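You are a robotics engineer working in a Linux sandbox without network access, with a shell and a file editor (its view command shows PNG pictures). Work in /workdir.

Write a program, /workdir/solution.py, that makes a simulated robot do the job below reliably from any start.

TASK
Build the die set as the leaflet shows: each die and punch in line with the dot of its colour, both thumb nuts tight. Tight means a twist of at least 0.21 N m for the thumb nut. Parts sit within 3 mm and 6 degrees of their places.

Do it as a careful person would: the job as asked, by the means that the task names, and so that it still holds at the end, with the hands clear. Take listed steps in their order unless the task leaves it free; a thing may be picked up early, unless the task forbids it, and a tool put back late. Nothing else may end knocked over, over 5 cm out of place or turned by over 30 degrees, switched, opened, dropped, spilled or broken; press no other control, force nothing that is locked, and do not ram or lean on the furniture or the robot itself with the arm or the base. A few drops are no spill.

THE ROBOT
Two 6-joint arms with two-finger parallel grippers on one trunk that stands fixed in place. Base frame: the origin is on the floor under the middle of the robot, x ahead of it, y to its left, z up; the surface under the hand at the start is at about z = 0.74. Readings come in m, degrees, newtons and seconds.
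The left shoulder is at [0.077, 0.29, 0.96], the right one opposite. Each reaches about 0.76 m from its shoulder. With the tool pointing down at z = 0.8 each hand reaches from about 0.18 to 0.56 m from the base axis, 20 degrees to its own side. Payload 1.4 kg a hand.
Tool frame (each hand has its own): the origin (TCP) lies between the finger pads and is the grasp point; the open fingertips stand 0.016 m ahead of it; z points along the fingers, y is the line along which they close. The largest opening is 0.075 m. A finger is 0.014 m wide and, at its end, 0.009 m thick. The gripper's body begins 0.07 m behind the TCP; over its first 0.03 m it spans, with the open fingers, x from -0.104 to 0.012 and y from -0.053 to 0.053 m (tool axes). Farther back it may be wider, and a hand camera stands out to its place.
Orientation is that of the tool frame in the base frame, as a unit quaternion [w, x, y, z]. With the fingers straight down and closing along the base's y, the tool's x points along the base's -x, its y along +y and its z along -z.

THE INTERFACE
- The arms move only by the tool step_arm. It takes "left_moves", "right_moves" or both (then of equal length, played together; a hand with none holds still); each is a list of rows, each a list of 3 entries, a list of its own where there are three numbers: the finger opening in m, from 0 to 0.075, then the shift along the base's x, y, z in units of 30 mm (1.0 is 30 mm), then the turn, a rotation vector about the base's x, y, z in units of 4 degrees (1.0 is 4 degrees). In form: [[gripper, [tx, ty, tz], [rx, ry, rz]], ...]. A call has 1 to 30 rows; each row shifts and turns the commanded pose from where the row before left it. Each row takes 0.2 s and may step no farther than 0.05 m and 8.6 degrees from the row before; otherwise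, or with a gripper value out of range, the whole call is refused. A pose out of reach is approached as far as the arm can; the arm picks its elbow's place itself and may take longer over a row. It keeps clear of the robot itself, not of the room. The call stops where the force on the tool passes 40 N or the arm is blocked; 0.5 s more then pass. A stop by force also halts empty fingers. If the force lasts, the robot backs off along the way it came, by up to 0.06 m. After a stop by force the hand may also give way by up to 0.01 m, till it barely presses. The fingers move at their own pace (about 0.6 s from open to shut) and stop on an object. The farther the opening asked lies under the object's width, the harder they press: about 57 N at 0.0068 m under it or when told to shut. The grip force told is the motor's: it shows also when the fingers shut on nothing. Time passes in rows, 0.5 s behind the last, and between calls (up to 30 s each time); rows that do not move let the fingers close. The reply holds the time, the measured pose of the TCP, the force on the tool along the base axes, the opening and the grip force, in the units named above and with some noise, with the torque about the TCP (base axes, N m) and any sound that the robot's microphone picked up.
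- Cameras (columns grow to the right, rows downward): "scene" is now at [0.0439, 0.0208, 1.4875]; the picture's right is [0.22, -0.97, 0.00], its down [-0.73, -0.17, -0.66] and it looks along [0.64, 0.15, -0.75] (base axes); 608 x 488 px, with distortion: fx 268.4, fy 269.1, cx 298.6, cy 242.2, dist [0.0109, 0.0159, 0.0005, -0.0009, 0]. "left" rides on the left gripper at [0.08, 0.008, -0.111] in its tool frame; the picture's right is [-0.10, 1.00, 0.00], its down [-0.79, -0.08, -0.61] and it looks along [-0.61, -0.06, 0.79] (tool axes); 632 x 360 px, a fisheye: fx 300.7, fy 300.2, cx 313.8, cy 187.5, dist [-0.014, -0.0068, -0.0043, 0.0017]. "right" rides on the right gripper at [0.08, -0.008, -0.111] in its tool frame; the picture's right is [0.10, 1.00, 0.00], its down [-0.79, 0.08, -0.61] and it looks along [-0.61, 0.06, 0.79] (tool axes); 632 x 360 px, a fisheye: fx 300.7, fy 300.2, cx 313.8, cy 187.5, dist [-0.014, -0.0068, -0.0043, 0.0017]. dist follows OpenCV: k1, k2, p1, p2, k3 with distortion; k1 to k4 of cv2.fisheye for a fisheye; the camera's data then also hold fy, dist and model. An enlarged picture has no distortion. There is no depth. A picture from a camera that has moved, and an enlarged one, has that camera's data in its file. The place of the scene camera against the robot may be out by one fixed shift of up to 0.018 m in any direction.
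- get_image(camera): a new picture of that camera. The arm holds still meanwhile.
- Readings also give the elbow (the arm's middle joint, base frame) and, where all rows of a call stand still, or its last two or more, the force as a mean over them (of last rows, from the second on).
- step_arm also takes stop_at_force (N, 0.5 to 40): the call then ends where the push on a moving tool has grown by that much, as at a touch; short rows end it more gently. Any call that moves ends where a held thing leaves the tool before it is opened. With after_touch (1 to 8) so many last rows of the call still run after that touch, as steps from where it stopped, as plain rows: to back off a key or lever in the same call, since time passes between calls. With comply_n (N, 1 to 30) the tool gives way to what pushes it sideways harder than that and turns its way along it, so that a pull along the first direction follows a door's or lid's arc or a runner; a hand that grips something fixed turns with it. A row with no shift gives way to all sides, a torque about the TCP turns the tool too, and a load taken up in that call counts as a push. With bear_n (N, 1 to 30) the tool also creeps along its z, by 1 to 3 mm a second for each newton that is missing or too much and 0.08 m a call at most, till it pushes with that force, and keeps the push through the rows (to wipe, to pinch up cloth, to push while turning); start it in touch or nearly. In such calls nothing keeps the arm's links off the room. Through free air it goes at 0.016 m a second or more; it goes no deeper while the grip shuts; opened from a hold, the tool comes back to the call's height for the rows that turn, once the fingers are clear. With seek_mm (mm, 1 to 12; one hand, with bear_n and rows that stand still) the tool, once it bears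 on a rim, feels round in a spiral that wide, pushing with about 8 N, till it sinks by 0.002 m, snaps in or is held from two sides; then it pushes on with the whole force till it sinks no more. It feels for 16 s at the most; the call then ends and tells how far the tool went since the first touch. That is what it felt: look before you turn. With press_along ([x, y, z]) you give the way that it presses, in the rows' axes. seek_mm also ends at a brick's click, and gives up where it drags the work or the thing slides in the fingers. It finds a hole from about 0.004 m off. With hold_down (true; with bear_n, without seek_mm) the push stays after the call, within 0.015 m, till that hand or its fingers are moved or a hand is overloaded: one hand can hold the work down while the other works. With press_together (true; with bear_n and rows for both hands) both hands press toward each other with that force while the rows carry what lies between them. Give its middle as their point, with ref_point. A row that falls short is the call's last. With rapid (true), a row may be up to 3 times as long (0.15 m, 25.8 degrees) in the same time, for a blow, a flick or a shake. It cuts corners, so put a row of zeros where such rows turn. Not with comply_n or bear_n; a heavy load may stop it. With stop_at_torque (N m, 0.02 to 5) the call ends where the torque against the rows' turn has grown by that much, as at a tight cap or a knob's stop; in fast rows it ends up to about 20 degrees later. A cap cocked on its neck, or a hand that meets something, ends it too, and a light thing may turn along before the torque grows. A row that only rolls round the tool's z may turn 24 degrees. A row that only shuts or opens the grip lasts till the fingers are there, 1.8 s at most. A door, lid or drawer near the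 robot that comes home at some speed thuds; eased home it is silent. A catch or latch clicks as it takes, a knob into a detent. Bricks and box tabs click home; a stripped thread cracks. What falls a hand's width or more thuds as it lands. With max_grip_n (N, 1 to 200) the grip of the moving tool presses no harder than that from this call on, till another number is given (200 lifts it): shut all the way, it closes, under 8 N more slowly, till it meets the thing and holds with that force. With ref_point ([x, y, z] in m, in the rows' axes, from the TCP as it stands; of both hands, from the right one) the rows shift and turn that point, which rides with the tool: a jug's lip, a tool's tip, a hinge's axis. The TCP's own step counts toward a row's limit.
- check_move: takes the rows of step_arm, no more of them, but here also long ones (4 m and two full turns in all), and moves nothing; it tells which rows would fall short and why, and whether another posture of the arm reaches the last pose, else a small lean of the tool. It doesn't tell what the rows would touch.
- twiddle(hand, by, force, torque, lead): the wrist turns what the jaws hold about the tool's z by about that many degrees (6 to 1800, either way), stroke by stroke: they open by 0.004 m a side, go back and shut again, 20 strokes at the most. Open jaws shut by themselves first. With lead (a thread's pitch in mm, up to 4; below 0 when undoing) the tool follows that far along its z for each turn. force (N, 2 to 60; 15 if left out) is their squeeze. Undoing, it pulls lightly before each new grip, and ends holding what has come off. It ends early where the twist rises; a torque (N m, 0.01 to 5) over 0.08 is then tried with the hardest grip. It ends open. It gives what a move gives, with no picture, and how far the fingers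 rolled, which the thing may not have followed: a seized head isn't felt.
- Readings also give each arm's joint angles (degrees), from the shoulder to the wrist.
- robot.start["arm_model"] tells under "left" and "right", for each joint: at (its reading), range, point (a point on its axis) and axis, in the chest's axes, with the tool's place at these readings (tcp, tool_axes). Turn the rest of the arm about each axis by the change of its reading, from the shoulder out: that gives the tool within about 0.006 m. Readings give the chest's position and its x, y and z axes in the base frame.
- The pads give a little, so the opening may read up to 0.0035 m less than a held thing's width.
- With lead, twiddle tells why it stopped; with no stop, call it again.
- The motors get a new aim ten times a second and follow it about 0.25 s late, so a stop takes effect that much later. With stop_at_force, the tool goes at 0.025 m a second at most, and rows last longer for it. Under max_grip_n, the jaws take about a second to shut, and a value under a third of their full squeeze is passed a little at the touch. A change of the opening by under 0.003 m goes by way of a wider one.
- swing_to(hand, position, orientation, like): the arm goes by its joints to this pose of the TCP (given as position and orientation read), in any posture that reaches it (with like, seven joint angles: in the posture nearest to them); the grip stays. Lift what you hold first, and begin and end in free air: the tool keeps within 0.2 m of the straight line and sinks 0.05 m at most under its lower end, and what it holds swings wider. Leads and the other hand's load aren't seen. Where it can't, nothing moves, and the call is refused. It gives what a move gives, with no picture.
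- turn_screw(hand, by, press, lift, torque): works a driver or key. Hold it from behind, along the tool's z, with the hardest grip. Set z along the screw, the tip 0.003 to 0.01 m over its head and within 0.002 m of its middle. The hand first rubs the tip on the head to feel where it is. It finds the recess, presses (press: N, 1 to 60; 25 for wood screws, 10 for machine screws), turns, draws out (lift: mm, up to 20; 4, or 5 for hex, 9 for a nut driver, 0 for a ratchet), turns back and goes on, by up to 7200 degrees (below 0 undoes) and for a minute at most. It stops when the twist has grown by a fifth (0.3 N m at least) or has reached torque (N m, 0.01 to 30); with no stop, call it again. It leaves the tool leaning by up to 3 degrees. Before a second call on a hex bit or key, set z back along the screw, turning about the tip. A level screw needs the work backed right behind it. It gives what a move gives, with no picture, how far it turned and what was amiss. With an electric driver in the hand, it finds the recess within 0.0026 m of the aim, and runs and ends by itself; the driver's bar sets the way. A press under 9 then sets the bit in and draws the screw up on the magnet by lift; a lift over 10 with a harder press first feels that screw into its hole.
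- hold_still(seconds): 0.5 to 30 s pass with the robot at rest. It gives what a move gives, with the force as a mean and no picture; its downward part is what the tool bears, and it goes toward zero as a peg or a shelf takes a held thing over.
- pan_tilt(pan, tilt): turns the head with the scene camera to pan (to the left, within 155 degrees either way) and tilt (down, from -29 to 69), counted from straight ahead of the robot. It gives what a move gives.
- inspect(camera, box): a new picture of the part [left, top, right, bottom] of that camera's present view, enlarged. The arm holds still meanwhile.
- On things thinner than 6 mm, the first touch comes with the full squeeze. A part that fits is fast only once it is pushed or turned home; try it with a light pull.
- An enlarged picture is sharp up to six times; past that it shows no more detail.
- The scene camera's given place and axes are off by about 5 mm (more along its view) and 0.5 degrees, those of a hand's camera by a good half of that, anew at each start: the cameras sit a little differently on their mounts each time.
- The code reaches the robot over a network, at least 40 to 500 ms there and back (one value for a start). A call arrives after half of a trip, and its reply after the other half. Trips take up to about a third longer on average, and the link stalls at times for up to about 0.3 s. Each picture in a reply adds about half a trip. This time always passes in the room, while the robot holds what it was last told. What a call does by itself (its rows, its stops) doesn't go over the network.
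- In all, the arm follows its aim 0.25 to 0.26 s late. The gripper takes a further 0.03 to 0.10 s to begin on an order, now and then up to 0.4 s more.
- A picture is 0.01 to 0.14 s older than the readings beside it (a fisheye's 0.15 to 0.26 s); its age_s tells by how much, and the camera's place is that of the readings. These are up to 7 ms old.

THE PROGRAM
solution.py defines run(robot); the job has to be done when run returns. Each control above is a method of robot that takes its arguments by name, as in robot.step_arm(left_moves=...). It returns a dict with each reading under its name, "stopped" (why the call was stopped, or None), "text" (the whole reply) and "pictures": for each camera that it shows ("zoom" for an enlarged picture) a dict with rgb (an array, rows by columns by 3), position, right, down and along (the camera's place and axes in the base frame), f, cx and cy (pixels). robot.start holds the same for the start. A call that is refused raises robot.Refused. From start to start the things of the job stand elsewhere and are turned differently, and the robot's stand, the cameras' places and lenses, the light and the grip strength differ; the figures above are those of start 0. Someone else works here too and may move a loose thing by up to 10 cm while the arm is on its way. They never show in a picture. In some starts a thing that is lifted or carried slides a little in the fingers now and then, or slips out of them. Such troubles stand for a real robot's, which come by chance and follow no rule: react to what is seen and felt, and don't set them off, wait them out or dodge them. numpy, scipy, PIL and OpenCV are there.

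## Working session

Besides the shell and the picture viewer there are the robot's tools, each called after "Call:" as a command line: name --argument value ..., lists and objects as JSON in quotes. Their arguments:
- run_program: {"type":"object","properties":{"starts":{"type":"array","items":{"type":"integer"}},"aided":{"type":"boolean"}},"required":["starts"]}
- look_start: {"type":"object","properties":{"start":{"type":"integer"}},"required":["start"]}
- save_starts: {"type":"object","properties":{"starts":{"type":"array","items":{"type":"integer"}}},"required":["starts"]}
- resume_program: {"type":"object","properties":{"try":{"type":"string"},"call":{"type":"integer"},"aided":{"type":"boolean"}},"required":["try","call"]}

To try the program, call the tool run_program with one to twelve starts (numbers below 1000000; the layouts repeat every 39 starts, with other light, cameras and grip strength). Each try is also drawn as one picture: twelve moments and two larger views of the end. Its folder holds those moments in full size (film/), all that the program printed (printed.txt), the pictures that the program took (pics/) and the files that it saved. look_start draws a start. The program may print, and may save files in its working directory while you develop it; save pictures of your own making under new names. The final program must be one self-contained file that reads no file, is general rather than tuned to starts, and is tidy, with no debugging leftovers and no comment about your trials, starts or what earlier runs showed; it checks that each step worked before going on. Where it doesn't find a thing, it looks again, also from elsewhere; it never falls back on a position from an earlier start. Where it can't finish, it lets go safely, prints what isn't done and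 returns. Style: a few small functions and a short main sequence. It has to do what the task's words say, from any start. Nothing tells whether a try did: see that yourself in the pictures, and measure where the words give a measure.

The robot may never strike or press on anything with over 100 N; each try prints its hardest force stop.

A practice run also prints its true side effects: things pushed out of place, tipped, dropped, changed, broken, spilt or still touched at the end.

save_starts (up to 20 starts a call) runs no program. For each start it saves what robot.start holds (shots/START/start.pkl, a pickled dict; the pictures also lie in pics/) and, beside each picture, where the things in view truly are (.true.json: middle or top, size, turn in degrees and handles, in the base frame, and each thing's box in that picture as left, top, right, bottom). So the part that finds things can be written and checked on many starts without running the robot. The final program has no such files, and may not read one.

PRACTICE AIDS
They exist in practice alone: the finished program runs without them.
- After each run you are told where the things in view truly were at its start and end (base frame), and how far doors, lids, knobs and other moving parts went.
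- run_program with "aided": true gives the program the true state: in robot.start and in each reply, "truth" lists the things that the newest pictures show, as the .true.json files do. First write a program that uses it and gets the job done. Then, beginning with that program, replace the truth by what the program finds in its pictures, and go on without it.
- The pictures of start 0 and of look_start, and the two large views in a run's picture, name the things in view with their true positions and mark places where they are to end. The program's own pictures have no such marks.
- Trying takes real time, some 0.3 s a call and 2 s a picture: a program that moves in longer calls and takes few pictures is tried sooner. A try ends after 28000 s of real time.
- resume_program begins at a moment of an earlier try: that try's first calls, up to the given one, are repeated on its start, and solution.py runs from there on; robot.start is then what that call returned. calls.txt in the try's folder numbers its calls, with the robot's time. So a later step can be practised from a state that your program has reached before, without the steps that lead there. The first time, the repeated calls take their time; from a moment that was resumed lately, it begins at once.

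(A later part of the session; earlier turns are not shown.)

```bash
cd /workdir && cat src/70_plan*
```

```text
# ---------------------------------------------------------------- choosing grasps

DOWN = turn(Y, np.pi)
SPINS, FLIPS = turn(Z, np.arange(0, 360, 10) * DEG), turn(Z, np.array([0, np.pi]))
TILTS = np.array([-45, -30, -20, -10, 0, 10, 20, 28, 35, 42, 48, 54]) * DEG
TIP_HEIGHT = {"die": 14.5, "punch": 53, "spacer": 5, "spring": 18, "nut": 7}
HOVER, PICK_GAP, RELEASE_GAP = 30 * MM, 12 * MM, 7 * MM

# A place for a part, in a frame: it meets its hole or pin `entry` above the pose, and may be let go `drop` above it.
Goal = namedtuple("Goal", "frame pose entry drop")
Move = namedtuple("Move", "cost arm grasp goal")
NO_MOVE = Move(np.inf, None, None, None)


def is_round(thing):
    return not is_flat(thing)


def grip_width(thing, holds=np.eye(4)):
    """The opening that fits the thing; a plate needs more if the tool poses in its frame lie askew."""
    width, skew = np.ptp(thing.shape.solids[0].corners[:, Y]), np.abs(holds[..., X, Y]).max(initial=0)
    return width / np.cos(15 * DEG) if is_round(thing) else (width + 14 * MM * skew) / np.sqrt(1 - skew ** 2)


def symmetries(thing, step):
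    return turn(Z, np.arange(0, 360, step if is_round(thing) else 180) * DEG)


def placed(goal):
    return (goal.frame.pose if goal.frame else np.eye(4)) @ goal.pose


def tilted(tilts):
    """The tool tilted about its closing line, with the lowest corners of its pads level with the origin."""
    corner = 6.5 * MM * np.clip(tilts / (45 * DEG), -1, 1)
    raised = shift(z=(6.5 * MM - np.abs(corner)) * np.abs(np.sin(tilts)))
    return raised @ turn(Y, -tilts) @ DOWN @ shift(0.5 * MM - corner, 0, -16.5 * MM)


def grid(*ranges):
    return np.array(list(product(*ranges)), float).T


def plate_grasps(thing, effort):
    tilts, rolls, offsets, skews = grid(*[
        ((-30, -20, -10, 0, 10, 20, 35), (0, -7, 7), (0, -15, 15, -28, 28), [0]),
        (range(-48, 55, 6), range(-20, 21, 4), range(-72, 73, 9), [0]),
        (range(-48, 55, 6), range(-12, 13, 4), range(-27, 28, 9), (-33, -26, 26, 33))][effort])
    middle = thing.shape.height / 2
    poses = (shift(offsets * MM, 0, middle) @ turn(Z, skews * DEG) @ turn(X, rolls * DEG)
             @ shift(z=min(2 * MM - middle, -3.5 * MM)) @ tilted(tilts * DEG))
    return FLIPS @ poses[:, None], (tilts / 30) ** 2 + (rolls / 5) ** 2 + (offsets / 22) ** 2 + np.abs(skews) / 3


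def upright_grasps(thing, effort):
    tilts, rolls, offsets = (grid(range(-57, 64, 3), range(-24, 25, 6), [0]) if effort else
                             grid(TILTS / DEG, [0], (0, -3.5, 3.5) if thing.kind == "die" else [0]))
    head, slant = thing.shape.drums[0], np.abs(np.sin(rolls * DEG))
    tips = np.minimum(TIP_HEIGHT[thing.kind] + 25 * slant, head.top - 3.5 - head.radius * slant)
    poses = (turn(Z, (tilts + rolls) % 10 * DEG) @ shift(offsets * MM, 0, tips * MM) @ turn(X, rolls * DEG)
             @ tilted(tilts * DEG))
    return SPINS @ poses[:, None], (tilts / 28) ** 2 + (rolls / 7) ** 2 + np.abs(offsets) * (0.4 + (tilts / 14) ** 2)


def grasps(thing, pose, effort):
    """Tool poses in the thing's frame, each with its variants by symmetry, and their costs; odder ones with effort."""
    if is_flat(thing):
        return plate_grasps(thing, effort)
    if lean(pose) < 30 * DEG:
        return upright_grasps(thing, effort)
    tools, costs = tilted(TILTS), (TILTS / (28 * DEG)) ** 2
    head = carry(pose, thing.shape.solids[0].corners)
    foot = shift(*head.mean(0)[:2], max(head[:, Z].min() + 2.5 * MM, head.mean(0)[Z] - 7 * MM))
    if lean(pose) > 150 * DEG:
        return inv(pose) @ foot @ SPINS @ tools[:, None], costs
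    along = np.arctan2(pose[Y, Z], pose[X, Z]) + np.array([0, np.pi])
    return (inv(pose) @ foot @ turn(Z, along)[:, None] @ tools).reshape(-1, 1, 4, 4), np.tile(costs, 2)


def strain(arm, tools, lift):
    """How near the arm comes to its limits, at these tool poses and the lift above them."""
    worst = 0
    for poses in (tools, up(lift, tools)):
        q, reach = arm.tool.rough_joints(poses)
        spare = np.minimum(q - JOINT_RANGE[:, 0], JOINT_RANGE[:, 1] - q)
        cost = 12 * MM / np.maximum(reach, 1e-6) + (4 * DEG / np.maximum(spare, 1e-6)).sum(-1)
        worst = np.maximum(worst, np.where((reach > 3 * MM) & (spare > 2 * DEG).all(-1), cost, np.inf))
    return worst


def pose_costs(arm, tools, lift, opening, solids, margin=1.2 * MM):
    """The strain, and how near the solids come to the gripper and to its camera's line of sight."""
    costs = strain(arm, tools, lift)
    if solids is None:
        return costs
    balls, sight = hand_cloud(round(opening / MM)), np.linspace(arm.camera.local[:3, 3], [14 * MM, 0, -6 * MM], 20)
    some = np.vstack([balls[::12], balls[-12:]])
    for height, cloud, weight in ((0, some, 0), (lift, some, 0), (0, balls, 1)):
        rest = np.isfinite(costs)
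        gaps = arm.gaps(up(height, tools[rest]), cloud, solids)
        crowding = (4 * MM / np.maximum(gaps, 1e-6) - 0.16).sum(1)
        costs[rest] += np.where(gaps.min(1) > margin, weight * crowding, np.inf)
    rest = np.isfinite(costs)
    sight_gaps = clearances(carry(tools[rest], sight), np.zeros(len(sight)), solids, 6 * MM).min(1)
    costs[rest] += np.where(sight_gaps > -2 * MM, (6 - sight_gaps / MM) ** 2 / 8, np.inf)
    return costs


def lift_for(world, thing, pose):
    """How far a thing is raised when it is picked: out of its hole, or off its pillar."""
    if thing.kind in ("die", "punch"):
        return max(HOVER, (thing.shape.drums[0].foot + 15) * MM)
    return max(HOVER, (BENCH_Z + (STUD_TOP + 12) * MM - pose[Z, 3]) * is_over(world.base, pose[:3, 3]))


def release_costs(arm, thing, holds, goal, solids, variants, margin):
    """For tool poses in the thing's frame: the cost of each variant at the goal, and the height to let go at."""
    tools = placed(goal) @ variants @ holds[:, None]
    costs, heights = np.full(tools.shape[:2], np.inf), np.zeros(tools.shape[:2])
    for height in np.linspace(0, goal.drop, 4 if goal.drop and solids else 1):
        rest = costs > 6
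        new = pose_costs(arm, up(height, tools[rest]), goal.entry + 15 * MM - height,
                         grip_width(thing, holds) + RELEASE_GAP, solids, margin) + 4 * height / max(goal.drop, MM)
        heights[rest] = np.where(new < costs[rest], height, heights[rest])
        costs[rest] = np.minimum(costs[rest], new)
    return costs, heights


class Picks:
    """The ways to pick a thing from a pose with one arm."""

    def __init__(self, arm, thing, pose, solids, effort=0):
        self.arm, self.thing = arm, thing
        if arm.held is thing and pose is None:
            self.holds, self.costs = arm.tool.seen_from(thing)[0][None], np.zeros(1)
            return
        pose = up(max(BENCH_Z - carry(pose, thing.shape.corners)[:, Z].min(), 0), pose)
        variants, own = grasps(thing, pose, effort)
        lift, opening = lift_for(arm.world, thing, pose), grip_width(thing, variants) + PICK_GAP
        variety = np.random.default_rng(thing.mishaps).exponential(min(thing.mishaps, 3), len(own))
        costs = pose_costs(arm, pose @ variants, lift, opening, solids) + (own + variety)[:, None]
        order = [i for i in np.argsort(costs.min(1))[:24] if np.isfinite(costs[i].min())]
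        self.holds, self.costs = variants[order, costs[order].argmin(1)], costs[order].min(1)

    def to(self, goal, solids):
        if not len(self.costs):
            return NO_MOVE
        variants = symmetries(self.thing, 5 if goal.frame and solids else 10)
        costs = self.costs + release_costs(self.arm, self.thing, self.holds, goal, solids, variants, 2 * MM)[0].min(1)
        if goal.entry:
            costs += (lean(DOWN @ self.holds) / (22 * DEG)) ** 2
            askew = np.maximum(np.abs(self.holds[:, Z, Y]), np.abs(self.holds[:, X, Y]) * is_flat(self.thing))
            costs[askew > np.sin(10 * DEG)] = np.inf
        return Move(costs.min(), self.arm, self.holds[costs.argmin()], goal)


def cheapest(moves):
    return min(moves, key=lambda move: move.cost)


def rest_stops(world, thing):
    """Free places on the bench, or a plate's on the rack, where the thing can be set down to be picked anew."""
    spots = carry(world.bench.pose, grid(*(np.arange(-half, half, 30 * MM) for half in world.bench_half), [0]).T)
    spots = spots[world.on_bench(spots, 45 * MM)]
    attitudes = [turn(Z, yaw * DEG) for yaw in (0, 45, 90, 135)] if is_flat(thing) else [np.eye(4)]
    if thing.kind == "punch" or is_round(thing) and lean(thing.pose) > 60 * DEG:
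        attitudes += [turn(Z, yaw * DEG) @ turn(Y, np.pi / 2) for yaw in (0, 90, 180, 270)]
    places = [(shift(*spots.T) @ on_floor(thing.shape, attitude, 0), []) for attitude in attitudes[thing.kind == "punch":]]
    if is_flat(thing) and world.rack.found:
        places.append((world.rack.pose @ shift(0, np.arange(-72, 73, 12) * MM, RAIL_TOP * MM), world.rack.shape.solids))
    for poses, props in places:
        others = [(solid, pose) for solid, pose in world.solids(thing) if solid not in [STAND, *FURNITURE, *props]]
        points, room = carry(poses, thing.shape.skin[::3]), (20 if is_flat(thing) else 30) * MM
        free = clearances(points, np.zeros(points.shape[1]), others, room).min(1) >= room
        free &= world.on_bench(points, 20 * MM).all(1) & (norm(poses[:, :3, 3] - thing.pose[:3, 3], axis=1) > 30 * MM)
        yield from (Goal(None, pose, 0.0, 7.5 * MM * is_flat(thing)) for pose in poses[free])


def free_seats(world, thing):
    """The holder's empty holes, for a die or a punch."""
    taken = [other.pose[:2, 3] for other in world.things() if other is not thing and is_round(other)]
    for x, y in HOLDER_SEATS if thing.kind in world.seat_rows and world.holder.found else ():
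        depth = thing.shape.drums[0].foot * MM
        seat = Goal(world.holder, shift(x * MM, y * MM, HOLDER_TOP * MM - depth), depth, 4 * MM)
        if y * world.seat_rows[thing.kind] > 0 and all(norm(placed(seat)[:2, 3] - at) > 20 * MM for at in taken):
            yield seat


def next_move(world, thing, goal, direct=True):
    """The move that takes the thing to its goal, or to a stop from which it is easier to get there."""
    solids = world.solids(thing)
    picks = [Picks(arm, thing, None, solids) for arm in world.arms if arm.held is thing]
    for effort, enough in enumerate((np.inf, 6, 20)[:2 + is_flat(thing)]):
        if min((pick.costs.min(initial=np.inf) for pick in picks), default=np.inf) >= enough:
            picks += [Picks(arm, thing, thing.pose, solids, effort) for arm in world.arms]
    best = cheapest(pick.to(goal, solids) for pick in picks) if direct else NO_MOVE
    if best.cost < 11:
        return best

    def by_way_of(stop, solids):
        first = cheapest(pick.to(stop, solids) for pick in picks)
        if first.cost == np.inf or not goal:
            return first
        second = cheapest(Picks(arm, thing, placed(stop), solids).to(goal, solids) for arm in world.arms)
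        return first._replace(cost=first.cost + min(second.cost, 40 + 10 * lean(stop.pose)) + 1)

    rng, middle = np.random.default_rng(thing.mishaps), (thing.pose[:3, 3] + world.base.pose[:3, 3]) / 2
    spots = sorted(rest_stops(world, thing), key=lambda stop: rng.random() * norm(stop.pose[:3, 3] - middle) ** 2)
    stops = [*free_seats(world, thing), *spots[:70]]
    hopes = sorted((by_way_of(stop, None) for stop in stops), key=lambda move: move.cost)
    for count, hope in enumerate(hopes[:12]):
        if hope.cost < best.cost and (count < 4 or best.cost > 25):
            best = cheapest([best, by_way_of(hope.goal, solids)])
    if best.cost == np.inf:
        raise Trouble(f"the {thing} cannot be reached")
    return best
```

```bash
cd /workdir && cat src/80_job*
```

```text
# ---------------------------------------------------------------- looking

def corners_of(*things):
    return np.vstack([carry(thing.pose, thing.shape.corners) for thing in things])


def scene_picture(robot, area):
    size = np.array(robot.start["pictures"]["scene"]["rgb"].shape[1::-1]) - 1
    area = np.clip(area, 0, np.tile(size, 2)).round().astype(int).tolist()
    return robot.inspect(camera="scene", box=area)["pictures"]["zoom"]


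def bench_view(robot, world):
    """A sharp view of the whole bench, taken with both arms out of the way."""
    for arm in world.arms:
        arm.park()
    lens, (depth, length), pictures = robot.start["pictures"]["scene"], world.bench_half / MM, []
    for start in np.arange(-2, 2) * length / 2:
        part = box((-depth, depth), (start - 15, start + length / 2 + 15), (0, 50)).corners
        rays = carry(inv(world.head.pose) @ world.bench.pose, part)
        pixels = [lens["cx"], lens["cy"]] + lens["f"] * rays[:, :2] / rays[:, 2:]
        pictures.append(scene_picture(robot, np.r_[pixels.min(0), pixels.max(0)]))
    return mosaic(pictures, world.head)


def survey(robot, world):
    """Finds the bench and all that is on it; returns the dots' places by colour."""
    for arm in world.arms:
        arm.see_fingers()
        arm.park()
    robot.pan_tilt(pan=12, tilt=55)
    picture = scene_picture(robot, [0, 0, 1e4, 1e4])
    world.head.put(None, camera_pose(picture), sigmas(10, 0.5))
    world.set_bench(as_view(picture, world.head))
    view = bench_view(robot, world)
    world.find_leaflet(view)
    for thing in world.kit:
        world.search(view, thing)
    world.find_rack(view)
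    return world.read_dots(view)


def take_turn(arm):
    for other in arm.world.arms:
        if other is not arm:
            other.park()


def overlook(arm, spot, height, tilt=10, spin=0):
    """Takes the hand to where its camera looks down on the spot; the height is in mm, the angles in degrees."""
    shoulder = SHOULDER[:2] * [1, arm.side]
    azimuth, radius = np.arctan2(*(spot[:2] - shoulder)[::-1]), min(norm(spot[:2] - shoulder) - 30 * MM, 0.43)
    pose = (shift(*shoulder, BENCH_Z + height * MM) @ turn(Z, azimuth) @ shift(radius)
            @ turn(Z, spin * DEG * (radius < 0.43)) @ turn(Y, -tilt * DEG) @ DOWN)
    for back in np.arange(0, 0.2, 0.02):
        q = arm.joints_to(shift(-back) @ pose)
        if arm.room(q[None], arm.world.solids(None))[0] >= 25 * MM:
            break
    take_turn(arm)
    arm.travel(q)


def look(arm, *things):
    """Corrects the belief by a picture of the things, and by the plates and blocks that it shows."""
    world, view = arm.world, arm.view(corners_of(*things))
    seen = [world.observe(view, thing) for thing in things]
    for other in world.things():
        if other not in things and is_flat(other):
            world.observe(view, other)
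    return all(seen)


def get_bearings(arm):
    """Calibrates an arm by looking at the base and the holder from high above."""
    base, holder = arm.world.base, arm.world.holder
    for thing, *stance in ((base, 230), (holder, 200), (base, 190, 0, 50), (base, 190, 20, -50)):
        overlook(arm, thing.pose[:3, 3], *stance)
        look(arm, thing)


def hand_views(world):
    """Wide views from the hands, over the base, the holder and along the bench."""
    along = carry(world.bench.pose, grid([0], np.linspace(-0.7, 0.7, 4) * world.bench_half[1], [0]).T)
    for spot in [world.base.pose[:3, 3], world.holder.pose[:3, 3], *along]:
        for arm in sorted(world.arms, key=lambda arm: -arm.side * spot[Y])[:1 + (abs(spot[Y]) < 0.15)]:
            overlook(arm, spot, 210, 0)
            yield arm.view(spot[None], least=360)


def take_stock(robot, world, wanted):
    """Finds anew all that is not yet fitted; the wanted thing is looked for from elsewhere too."""
    def find(view, thing):
        return (thing.found and world.observe(view, thing, np.diag(sigmas([4, 4, 0], [0, 0, 3])))
                or world.search(view, thing))

    view = bench_view(robot, world)
    seen = [thing for thing in world.kit if not thing.fitted and find(view, thing)]
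    doubted = wanted not in seen or wanted.mishaps % 3 == 2
    if doubted and not any(find(view, wanted) for view in hand_views(world)) and wanted not in seen:
        wanted.found = False
        raise Trouble(f"the {wanted} is nowhere to be seen")


# ---------------------------------------------------------------- picking and placing

PINCH = np.array([0, 0, 12]) * MM
STEEL = 73e3  # N per cubic metre
ASIDES = np.array([(0, 0), (0, 0), (1.5, 0), (-1.5, 0), (0, 1.5), (0, -1.5)]) * MM


def approach(arm, target, *things):
    """Travels to the pose that target() gives; where that is a narrow place, looks at the things before going in."""
    rungs = arm.way_out(arm.joints_to(target()))
    if len(rungs) > 4:
        arm.travel(rungs[-1])
        look(arm, *things)
    arm.travel(arm.joints_to(target()))


def grips(arm, thing):
    return grip_width(thing) - 4.5 * MM < arm.width < grip_width(thing, arm.tool.seen_from(thing)[0]) + 2.5 * MM


def pick(arm, thing, grasp):
    lift = lift_for(arm.world, thing, thing.pose)
    take_turn(arm)
    arm.opening = grip_width(thing, grasp) + PICK_GAP
    approach(arm, lambda: up(lift, thing.pose @ grasp), thing)
    for height, within in ((14 * MM, 3 * MM), (0, 2 * MM)):
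        if not look(arm, thing):
            raise Trouble(f"the {thing} is not where it was")
        arm.settle(up((arm.tool.pose - thing.pose @ grasp)[Z, 3], thing.pose @ grasp), within, 5 * MM)
        arm.slide(up(height, thing.pose @ grasp))
    look(arm, thing)
    arm.settle(thing.pose @ grasp, 1 * MM, 1 * MM, tries=3)
    arm.grip(0.0)
    if not grips(arm, thing):
        raise Trouble(f"the grip on the {thing} failed")
    take_hold(arm, thing)
    arm.rise(lift)
    check_hold(arm)


def take_hold(arm, thing):
    """Lets the thing ride on the hand, centred between the pads."""
    thing.hand_to(arm.tool)
    roll, skew = abs(thing.local[Y, Z]) / DEG, abs(thing.local[Y, X]) / DEG * is_flat(thing)
    thing.loosen(thing.slack(sigmas([0.5, 2.5, 0.5], [2.5 + roll + skew / 4, 2, 2.5 + skew / 4]), PINCH))
    middle = [(x, 0, z) for x in ((-0.05, 0.05) if is_flat(thing) else (0,)) for z in (0, thing.shape.height)]
    if skew < 10:
        thing.pin(arm.tool, middle, Y, 0.0, 0.3 * MM + thing.shape.height * max(roll - 3, 0) * DEG / 3)
    arm.held = thing
    if is_flat(thing):
        arm.tool.load = STEEL * thing.shape.solids[0].hull.volume, thing.seen_from(arm.tool)[0][:3, 3]


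def check_hold(arm, view=None):
    thing = arm.held
    view = view or arm.view(corners_of(thing), 130)
    sinking = np.r_[arm.tool.pose[Z, :3] * [2.5, 0, 2.5] * MM, 0, 0, 0]
    slack = np.c_[thing.slack(sigmas([0.7, 0.2, 0.7], [0.5, 8, 0.5]), PINCH), sinking]
    if not any(arm.world.observe(view, thing, slack * wider) for wider in (1, 3)):
        raise Trouble(f"the {thing} is not seen in the hand")


def plan_release(arm, goal):
    """The variant of the goal pose that suits the true hold best, and the height to let go at."""
    thing = arm.held
    hold, variants = arm.tool.seen_from(thing)[0], symmetries(thing, 2)
    costs, heights = release_costs(arm, thing, hold[None], goal, arm.world.solids(thing), variants, 0.3 * MM)
    best = costs[0].argmin()
    if costs[0, best] == np.inf:
        raise Trouble(f"the {thing} cannot be put down as it is held")
    return goal._replace(pose=goal.pose @ variants[best]), heights[0, best]


def tool_for(arm, goal, height):
    return up(height, placed(goal)) @ arm.tool.seen_from(arm.held)[0]


def height_over(thing, goal):
    """How far the thing, or a plate's higher end, is above the goal."""
    feet = np.outer(PILLARS, [MM * is_flat(thing), 0, 0])
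    return (carry(thing.pose, feet) - carry(placed(goal), feet))[:, Z].max()


def look_at_work(arm, goal):
    """Sees how the thing is held and where it is to go. Over the bare bench, the hold need not be seen."""
    thing, world = arm.held, arm.world
    view = arm.view(corners_of(thing, *[goal.frame] * bool(goal.frame)))
    if goal.frame:
        check_hold(arm, view)
    else:
        world.observe(view, thing)
    return [other for other in world.things() if other is not thing and is_flat(other) and world.observe(view, other)]


def line_up(arm, goal, height):
    foot = arm.held.seen_from(arm.tool)[0][:3, 3]
    arm.settle(tool_for(arm, goal, height), 1 * MM, 1.5 * MM, foot, tries=3)
    look_at_work(arm, goal)
    arm.settle(tool_for(arm, goal, height), 0.7 * MM, 2 * MM, foot)


def work_down(arm, goal, release):
    """Lowers the held thing by stages, stirring it where it catches; returns the height at which it ends."""
    height, step, stuck = height_over(arm.held, goal), 10 * MM, 0
    while height > release + 1.5 * MM and stuck < 3:
        stage = max(release - 0.5 * MM, height - step)
        arm.slide(tool_for(arm, goal, stage), 5 * MM, free=False)
        if stuck:
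            arm.stir((0.5 + 1.5 * stuck) * MM)
        look_at_work(arm, goal)
        height = height_over(arm.held, goal)
        stuck = stuck + 1 if height > stage + 2 * MM else 0
        step = 6 * MM if stuck else 18 * MM
    return height


def lower(arm, goal, release):
    """Brings the held thing down to where it is let go; if it will not go, backs off and tries a little aside."""
    height = goal.entry
    for aside in ASIDES:
        aim = goal._replace(pose=shift(*aside) @ goal.pose)
        line_up(arm, aim, height + 4 * MM)
        height = work_down(arm, aim, release)
        if height < release + 3 * MM:
            return
    raise Trouble(f"the {arm.held} does not go in")


def put(arm, goal):
    thing, world = arm.held, arm.world
    goal, release = plan_release(arm, goal)
    approach(arm, lambda: tool_for(arm, goal, goal.entry + 18 * MM), goal.frame or thing)
    if not look_at_work(arm, goal) and goal.frame:
        raise Trouble(f"the {goal.frame} is not where it was")
    try:
        lower(arm, goal, release)
    except Trouble:
        arm.rise(max(goal.entry + 15 * MM - height_over(thing, goal), 0))
        raise
    if is_flat(thing):
        pose, arm.tool.load = arm.tool.pose, NO_LOAD
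        arm.slide(pose, free=False)
    arm.grip(max(grip_width(thing), arm.width + 1 * MM) + RELEASE_GAP)
    arm.held = None
    if goal.frame:
        thing.put(goal.frame, goal.pose, sigmas([0.5, 0.5, 0.3], 0.5))
    else:
        thing.hand_to(None)
        thing.loosen(np.diag(sigmas(1.5, 2)))
    arm.rise(max(25 * MM, goal.entry - release))
    view = arm.view(corners_of(thing, *[goal.frame] * bool(goal.frame)))
    if goal.frame:
        world.observe(view, goal.frame)
    if not world.observe(view, thing, np.diag(sigmas([1.5, 1.5, 2 + release / MM / 2], 4))):
        raise Trouble(f"the {thing} is not where it was put")


def is_at(thing, goal):
    pose = inv(placed(goal)) @ thing.pose
    return thing.found and norm(pose[:3, 3]) < 2.5 * MM and lean(pose) < 5 * DEG


def let_go(arm):
    """Opens the hand and takes it up and out of the work."""
    if arm.held:
        arm.held.hand_to(None)
        arm.held.found, arm.held, arm.tool.load = False, None, NO_LOAD
    if arm.opening < arm.width + 1 * MM:
        arm.grip(min(arm.width + RELEASE_GAP, FULL_OPENING))
    arm.retreat()


def set_aside(arm, goal=None):
    """Puts down what the hand still grips, where it is easy to get from there to the goal."""
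    if arm.held:
        arm.grip(0.0)
        if grips(arm, arm.held):
            arm.retreat()
            put(arm, next_move(arm.world, arm.held, goal, direct=False).goal)


def install(robot, world, thing, goal):
    """Brings the thing to its goal; after a mishap, starts afresh from a new look at the bench."""
    in_order = thing.found
    for _ in range(9):
        try:
            if not in_order:
                for arm in world.arms:
                    set_aside(arm, goal)
                    let_go(arm)
                take_stock(robot, world, thing)
            if not is_at(thing, goal):
                move = next_move(world, thing, goal)
                pick(move.arm, thing, move.grasp)
                put(move.arm, move.goal)
            in_order, thing.fitted = True, is_at(thing, goal)
            if thing.fitted:
                return
        except Trouble as trouble:
            print(trouble)
            in_order, thing.mishaps = False, thing.mishaps + 1
    raise Trouble(f"the {thing} is not in its place")


def steps(world, dots):
    """The leaflet's steps: each thing with its goal."""
    def goal(x, z, entry, drop, frame=world.base):
        return Goal(frame, shift(x * MM, 0, z * MM), entry * MM, drop * MM)

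    punch_plate = world.parts("punch plate")[0]
    for colour, x in sorted(dots.items(), key=lambda dot: abs(dot[1])):
        yield world.parts("die", colour)[0], goal(x, 12, 12, 3)
    for spacer, x in zip(world.parts("spacer"), PILLARS):
        yield spacer, goal(x, 24, 104, 45)
    yield world.parts("stripper plate")[0], goal(0, 40, 88, 30)
    for spring, x in zip(world.parts("spring"), PILLARS):
        yield spring, goal(x, 48, 80, 20)
    yield punch_plate, goal(0, 80, 48, 6)
    way = np.sign(punch_plate.seen_from(world.base)[0][X, X])
    for colour, x in dots.items():
        yield world.parts("punch", colour)[0], goal(way * x, -41, 51, 27, punch_plate)
    yield world.parts("top plate")[0], goal(0, 100, 28, 3)
    for nut, x in zip(world.parts("nut"), PILLARS):
        yield nut, goal(x, 119.5, 8.5, 3)
```

```bash
cd /workdir && cat src/85_nuts* src/90_main* && cat src/50_world*
```

```text
# ---------------------------------------------------------------- tightening the nuts

NUT_SEAT, NUT_OPEN, NUT_PINCH = 112 * MM, 40 * MM, 26 * MM
SNUG, TIGHT = 0.15, 0.3  # N m
CLOCKWISE = turn(Z, np.arange(360, -361, -5) * DEG)


def on_stud(nut):
    """The stud's frame at the height of the nut's foot."""
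    x, _, z = nut.seen_from(nut.parent)[0][:3, 3]
    return nut.parent.pose @ shift(np.sign(x) * PILLARS[1] * MM, 0, z)


def strokes(arm, nut):
    """For each tilt of the hand, the longest stroke round the nut: its worth, the arm and the tool poses."""
    solids, seat = arm.world.solids(nut), up(NUT_SEAT - nut.seen_from(nut.parent)[0][Z, 3], on_stud(nut))
    for tilt in np.array([0, -10, 10, 20, 30]) * DEG:
        holds = CLOCKWISE @ up(TIP_HEIGHT["nut"] * MM, tilted(tilt))
        clear = pose_costs(arm, seat @ holds, HOVER, NUT_OPEN, solids, 4 * MM) < 9
        stretches = np.split(np.arange(len(holds)), np.flatnonzero(np.diff(clear)) + 1)
        stroke = max(stretches, key=lambda stretch: clear[stretch].sum())[2:-2]
        if len(stroke) > 9 and clear[stroke].all():
            yield len(stroke) - abs(tilt) / DEG / 2, arm, holds[stroke]


def turn_nut(arm, nut, holds, pinch, stride, twist):
    """One stroke there and back; tells whether it ended because the twist grew by that much."""
    nut.loosen(np.diag(sigmas([0.1, 0.1, 1], 0.2)))
    if not look(arm, nut):
        raise Trouble(f"the {nut} is not seen on its stud")
    tools = on_stud(nut) @ holds
    arm.settle(tools[0], 1 * MM, 1 * MM, tries=3)
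    arm.grip(pinch)
    if not grips(arm, nut):
        raise Trouble(f"the grip on the {nut} failed")
    stopped = arm.sweep(up(-1.5 * MM, tools), stride, free=False, stop_at_torque=twist)
    reached = norm(arm.tool.rough_joints(tools)[0] - arm.tool.q, axis=1).argmin()
    arm.grip(NUT_OPEN)
    arm.sweep(tools[max(reached, 1)::-1], 15 * MM)
    return stopped


def screw_down(world, nut):
    """Runs the nut down with a light pinch; once it resists, turns it slowly with the hardest grip till it is tight."""
    options = [stroke for arm in world.arms for stroke in strokes(arm, nut)]
    if not options:
        raise Trouble(f"there is no room to turn the {nut}")
    _, arm, holds = max(options, key=lambda stroke: stroke[0])
    take_turn(arm)
    arm.opening = NUT_OPEN
    approach(arm, lambda: up(HOVER, on_stud(nut) @ holds[0]), nut)
    look(arm, nut)
    for height in (HOVER, 12 * MM):
        arm.settle(up(height, on_stud(nut) @ holds[0]), 2 * MM, 3 * MM)
    arm.slide(on_stud(nut) @ holds[0])
    for _ in range(1000 // len(holds)):
        if turn_nut(arm, nut, holds, NUT_PINCH, 15 * MM, SNUG) and turn_nut(arm, nut, holds[:10], 0.0, 3 * MM, TIGHT):
            break
    else:
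        raise Trouble(f"the {nut} does not get tight")
    arm.rise(HOVER)
    if not look(arm, nut) or abs(nut.seen_from(nut.parent)[0][Z, 3] - NUT_SEAT) > 3 * MM:
        raise Trouble(f"the {nut} is not seen on its seat")
    nut.tight = True


def tighten(robot, world, nut):
    for _ in range(4):
        try:
            return screw_down(world, nut)
        except Trouble as trouble:
            print(trouble)
            for arm in world.arms:
                let_go(arm)
            take_stock(robot, world, world.base)
    raise Trouble(f"the {nut} is not tight")


# ---------------------------------------------------------------- the job

def assemble(robot, world, dots):
    for thing, goal in steps(world, dots):
        install(robot, world, thing, goal)
    for nut in world.parts("nut"):
        tighten(robot, world, nut)


def stand_clear(world):
    """Sets down what a hand still holds, and takes both hands away from the work."""
    for arm in world.arms:
        for action in (set_aside, let_go, Arm.park):
            try:
                action(arm)
            except (Trouble, arm.robot.Refused) as trouble:
                print(trouble)


def run(robot):
    world = World()
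    world.arms = [Arm(robot, world, name) for name in SIDES]
    try:
        dots = survey(robot, world)
        for arm in world.arms[::-1]:
            get_bearings(arm)
        assemble(robot, world, dots)
    except (Trouble, robot.Refused) as trouble:
        print(f"Stopped: {trouble}.")
    stand_clear(world)
    undone = ([f"fitting the {thing}" for thing in world.kit[2:] if not thing.fitted]
              + [f"tightening the {nut}" for nut in world.parts("nut") if not nut.tight])
    print("Not done: " + ", ".join(undone) + "." if undone else "The die set is built, and both nuts are tight.")

# ---------------------------------------------------------------- the bench and what is on it

COLOURS = ("green", "red", "yellow", "blue")
KIT = ([("base", "silver"), ("holder", "silver"), ("punch plate", "silver"), ("stripper plate", "black"),
        ("top plate", "orange")] + list(product(("die", "punch"), COLOURS))
       + 2 * [("spacer", "bronze"), ("spring", "purple"), ("nut", "black")])
STAND = box((-200, 168), (-430, 430), (860, 892))
FURNITURE = [box(xs, (-1200, 1200), zs) for xs, zs in (  # about the bench's middle: its top, the wall, the window sill
    ((-225, 600), (-30, 0)), ((230, 600), (0, 700)), ((160, 600), (211, 261)))]
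GOOD_FIT, SURE_FIT = 0.45, 0.62
Rest = namedtuple("Rest", "parent local spread")


def is_flat(thing):
    return thing.kind.endswith("plate") or thing.kind in ("base", "holder")


def is_over(flat, point):
    return (np.abs(carry(inv(flat.pose), point[None])[0, :2]) < flat.shape.solids[0].corners[:, :2].max(0)).all()


def on_floor(shape, attitude, z):
    """The attitude, raised or lowered till the shape rests at the height z."""
    return shift(z=z - carry(attitude, shape.corners)[:, Z].min()) @ attitude


class World:
    def __init__(self):
        self.belief, self.arms = Belief(), []
        self.kit = [Thing(self.belief, kind, paint) for kind, paint in KIT]
        self.base, self.holder = self.kit[:2]
        self.leaflet, self.rack = Thing(self.belief, "leaflet", "bench"), Thing(self.belief, "rack")
        self.head, self.bench, self.bench_half = Frame(self.belief), Frame(self.belief), None
        self.seat_rows = {"die": 0, "punch": 0}

    def things(self):
        return [thing for thing in self.kit + [self.leaflet, self.rack] if thing.found]

    def parts(self, kind, paint=None):
        return [thing for thing in self.kit if thing.kind == kind and paint in (None, thing.paint)]

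    def solids(self, but):
        """(solid, pose) pairs for the furniture and all things but one."""
        poses = [([STAND], np.eye(4)), (FURNITURE, self.bench.pose)][:1 + (self.bench_half is not None)]
        poses += [(thing.shape.solids, thing.pose) for thing in self.things() if thing is not but]
        return [(solid, pose) for solids, pose in poses for solid in solids]

    def bodies(self, origin, but):
        """The planes of all that can block the sight, in the frame of the origin."""
        hands = [(solid, pose) for arm in self.arms for pose in [arm.tool.pose] for solid in arm.blinds()]
        return [solid.planes @ inv(pose) @ origin for solid, pose in self.solids(but) + hands]

    def fit(self, view, thing, bodies=None, slack=np.zeros((6, 1))):
        guess, jacobian = thing.seen_from(view.camera)
        added = jacobian[:, thing.slot] @ slack
        doubt = jacobian @ self.belief.cov @ jacobian.T + added @ added.T
        held = isinstance(thing.parent, Tool)
        return Fitter(view, thing.shape, None if held else thing.paint, guess, doubt,
                      bodies or self.bodies(view.camera.pose, thing)).run(0.5 if bodies else 0.3)

    def accept(self, view, thing, fit):
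        self.belief.learn(thing.seen_from(view.camera)[1], fit.information, fit.pull)

    def observe(self, view, thing, slack=None):
        """Corrects the belief by the thing's edges; tells whether it was seen. It may have moved by the slack."""
        fit = self.fit(view, thing)
        if slack is not None and fit.score < 0.68:
            moved = self.fit(view, thing, slack=slack)
            if moved.score > max(fit.score + 0.12, GOOD_FIT + 0.05):
                fit = moved
                thing.loosen(slack)
        if fit.score > GOOD_FIT:
            self.accept(view, thing, fit)
        return fit.score > GOOD_FIT

    def set_bench(self, view):
        """Finds the bench as the largest patch of its colour."""
        mask = cv2.morphologyEx(view.mask("bench"), cv2.MORPH_OPEN, np.ones((3, 3)))
        if mask.mean() < 0.02:
            raise Trouble("the bench is not in sight")
        middle, (length, depth), yaw = footprint(view.on_level(max(contours(mask), key=cv2.contourArea), BENCH_Z))
        self.bench.put(None, shift(*middle, BENCH_Z) @ turn(Z, yaw % np.pi - np.pi / 2), np.zeros(6))
        self.anchor(self.bench, view.camera)
        self.bench_half = np.array([depth, length]) / 2

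    def find_leaflet(self, view):
        """The leaflet stands where its border has the bench's colour outside, but not inside."""
        x, y, yaw = np.meshgrid(np.arange(-60, 61, 8), np.arange(-140, 141, 8), np.arange(-12, 13, 2))
        poses = (shift(x * MM, y * MM) @ turn(Z, yaw * DEG)).reshape(-1, 4, 4)
        seen = inv(view.camera.pose) @ self.bench.pose @ poses
        outside, inside = (view.share("bench", carry(seen, leaflet_border(margin))) for margin in (7, -7))
        self.leaflet.put(self.bench, poses[(outside - inside).argmax()], sigmas([5, 6, 0], [0, 0, 1.2]))
        self.leaflet.found = True
        self.observe(view, self.leaflet)

    def on_bench(self, points, margin=0.0):
        return (np.abs(carry(inv(self.bench.pose), points)[..., :2]) < self.bench_half - margin).all(-1)

    def patches(self, view, thing):
        """Outlines of what has the thing's paint and is not explained by something else."""
        mask, to_camera = view.mask(thing.paint).copy(), inv(view.camera.pose)

        def outline(pose, corners):
            return cv2.convexHull(view.project(carry(to_camera @ pose, corners)).astype(np.int32))

        pixels = np.mgrid[:view.size[0]:4, :view.size[1]:4].T
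        over_bench = np.any([self.on_bench(view.on_level(pixels.reshape(-1, 2), BENCH_Z + z), 2 * MM)
                             for z in (0, 40 * MM)], axis=0)
        mask &= cv2.resize(over_bench.reshape(pixels.shape[:2]).astype(np.uint8), view.size)
        for other in self.things():
            inside = cv2.fillConvexPoly(np.zeros_like(mask), outline(other.pose, other.shape.solids[0].corners), 1)
            if other is self.leaflet or other.paint == thing.paint or cv2.mean(mask, inside)[0] > 0.3:
                mask[inside > 0] = 0
        cv2.drawContours(mask, contours(cv2.morphologyEx(mask, cv2.MORPH_CLOSE, np.ones((3, 3)))), -1, 1, cv2.FILLED)
        brush = 17 if is_flat(thing) else 13 if thing.paint == "black" else 3
        return contours(cv2.morphologyEx(mask, cv2.MORPH_OPEN, cv2.getStructuringElement(cv2.MORPH_ELLIPSE, [brush] * 2)))

    def flat_rests(self, view, thing, patch):
        loose = thing.kind.endswith("plate")
        for z in BENCH_Z + MM * np.array([0, RAIL_TOP] if loose else [0]):
            middle, _, yaw = footprint(view.on_level(patch, z + thing.shape.solids[0].corners[:, Z].max()))
            for flip in (0, np.pi) if thing is self.base else (0,):
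                yield Rest(None, shift(*middle, z) @ turn(Z, yaw + flip),
                           sigmas([8, 8, 4], [7, 4, 4]) if loose else sigmas([10, 10, 0], [0, 0, 4]))

    def round_rests(self, view, thing, patch, upright):
        spot = cv2.convexHull(patch)[:, 0]
        spot = np.array([cv2.minEnclosingCircle(spot)[0]])
        painted = thing.shape.solids[0].corners.mean(0)[None]
        if upright and thing.kind in ("die", "punch") and self.holder.found:
            for x, y in HOLDER_SEATS:
                seat = shift(x * MM, y * MM, HOLDER_TOP * MM - thing.shape.drums[0].foot * MM)
                head = carry(self.holder.pose @ seat, painted)
                if norm(view.on_level(spot, head[0, Z]) - head) < 10 * MM:
                    yield Rest(self.holder, seat, sigmas([0.5, 0.5, 0.3], [0.5, 0.5, 0]))
        attitudes = [np.eye(4)] if upright else [turn(X, np.pi)] + [
            turn(Z, yaw) @ turn(Y, np.pi / 2) for yaw in np.arange(12) * np.pi / 6]
        flats = [other for other in self.things() if is_flat(other)]
        for attitude, floor in product(attitudes, [None] + flats):
            level = carry(floor.pose, floor.shape.solids[0].corners)[:, Z].max() if floor else BENCH_Z
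            pose = on_floor(thing.shape, attitude, level)
            head = carry(pose, painted)[0]
            pose = shift(*view.on_level(spot, head[Z])[0] - head) @ pose
            below = [flat for flat in flats if is_over(flat, pose[:3, 3])]
            if (floor in below) if floor else not {self.base, self.holder} & set(below):
                lying = abs(attitude[Z, Z]) < 0.5
                yield Rest(None, pose, sigmas([3, 3, 1], [3, 3, 10]) if lying else sigmas([3, 3, 0], 0))

    def best_rest(self, view, thing, rests):
        """Of (patch, rest) pairs, the rest whose edges fit the view best."""
        best, bodies = (NO_FIT, None), self.bodies(view.camera.pose, thing)
        for patch, rest in rests:
            thing.put(*rest)
            corners = view.project(carry(thing.seen_from(view.camera)[0], thing.shape.solids[0].corners))
            share = cv2.contourArea(patch) / cv2.contourArea(cv2.convexHull(corners.astype(np.float32)))
            if 0.25 < share < 2.2 and self.on_bench(thing.pose[None, :3, 3], 20 * MM * is_flat(thing)):
                self.anchor(thing, view.camera)
                fit = self.fit(view, thing, bodies)
                fit = fit._replace(score=fit.score - 0.15 * max(0.0, abs(np.log(share)) - 0.2))
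                best = max(best, (fit, rest), key=lambda pair: pair[0].score)
        return best

    def anchor(self, thing, camera):
        """Lets a thing that was placed by a picture share the errors of that picture's camera."""
        if thing.parent is None:
            pose, drift = camera.locate()
            ray = thing.local[:3, 3] - pose[:3, 3]
            along_level = np.diag([1.0, 1, 1, 0, 0, 1])
            along_level[:3, Z] -= ray / ray[Z]
            change = np.eye(Belief.SIZE)
            change[thing.slot] += along_level @ lever(ray) @ drift
            self.belief.cov = change @ self.belief.cov @ change.T

    def search(self, view, thing):
        """Looks for the thing all over the view, however it lies; tells whether it was seen."""
        former, was_found = Rest(thing.parent, thing.seen_from(thing.parent)[0], sigmas(2, 1)), thing.found
        thing.found = False
        patches = self.patches(view, thing)
        if is_flat(thing):
            fit, rest = self.best_rest(view, thing, [(p, r) for p in patches for r in self.flat_rests(view, thing, p)])
        else:
            fit, rest = NO_FIT, None
            for upright in (True, False):
                if fit.score < SURE_FIT:
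                    rests = [(p, r) for p in patches for r in self.round_rests(view, thing, p, upright)]
                    other, its_rest = self.best_rest(view, thing, rests)
                    if other.score > (fit.score if upright else max(fit.score + 0.1, SURE_FIT - 0.04)):
                        fit, rest = other, its_rest
        seen = fit.score > GOOD_FIT
        thing.put(*rest if seen else former)
        thing.found = seen or was_found
        if seen:
            self.anchor(thing, view.camera)
            self.accept(view, thing, fit)
            if thing.parent is self.holder:
                self.seat_rows[thing.kind] = thing.local[Y, 3]
        return seen

    def find_rack(self, view):
        """The rack is looked for under the stripper plate."""
        pose = self.parts("stripper plate")[0].pose
        self.rack.put(None, shift(*pose[:2, 3], BENCH_Z) @ turn(Z, heading(pose)), sigmas([5, 10, 0], [0, 0, 2]))
        self.anchor(self.rack, view.camera)
        self.rack.found = self.observe(view, self.rack)

    def read_dots(self, view):
        """The colours of the base's dots, along its x."""
        base = self.base.seen_from(view.camera)[0]
        shares = {(colour, x): view.share(colour, carry(base, ring(3, BASE_TOP, x, DOT_ROW)[0]))
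                  for colour, x in product(COLOURS, STATIONS)}
        order = max(permutations(COLOURS), key=lambda colours: sum(map(shares.get, zip(colours, STATIONS))))
        if sorted(map(shares.get, zip(order, STATIONS)))[1] < 0.3:
            raise Trouble("the dots on the base cannot be read")
        return dict(zip(order, STATIONS))


def contours(mask):
    return [patch[:, 0] for patch in cv2.findContours(mask, cv2.RETR_EXTERNAL, cv2.CHAIN_APPROX_NONE)[0]]


def footprint(points):
    """The middle, the long and the short side, and the long side's heading of the rectangle round the points."""
    middle, sides, angle = cv2.minAreaRect(points[:, :2].astype(np.float32))
    return middle, sorted(sides, reverse=True), (angle + 90 * (sides[0] < sides[1])) * DEG


def mosaic(pictures, camera, focal=1000):
    """Joins enlarged pictures that were taken from one place."""
    spans = np.array([[(corner - np.array([p["cx"], p["cy"]])) * focal / p["f"]
                       for corner in (0, np.array(p["rgb"].shape[1::-1]) - 1)] for p in pictures])
    centre = -np.floor(spans[:, 0].min(0))
    rgb = np.full((*np.ceil(spans[:, 1].max(0) + centre).astype(int)[::-1], 3), UNPAINTED, np.uint8)
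    for picture, (start, _) in zip(pictures, spans):
        cv2.warpAffine(picture["rgb"], np.c_[np.eye(2) * focal / picture["f"], start + centre], rgb.shape[1::-1], rgb,
                       cv2.INTER_LINEAR, cv2.BORDER_TRANSPARENT)
    return View(rgb, focal, centre, camera)
```

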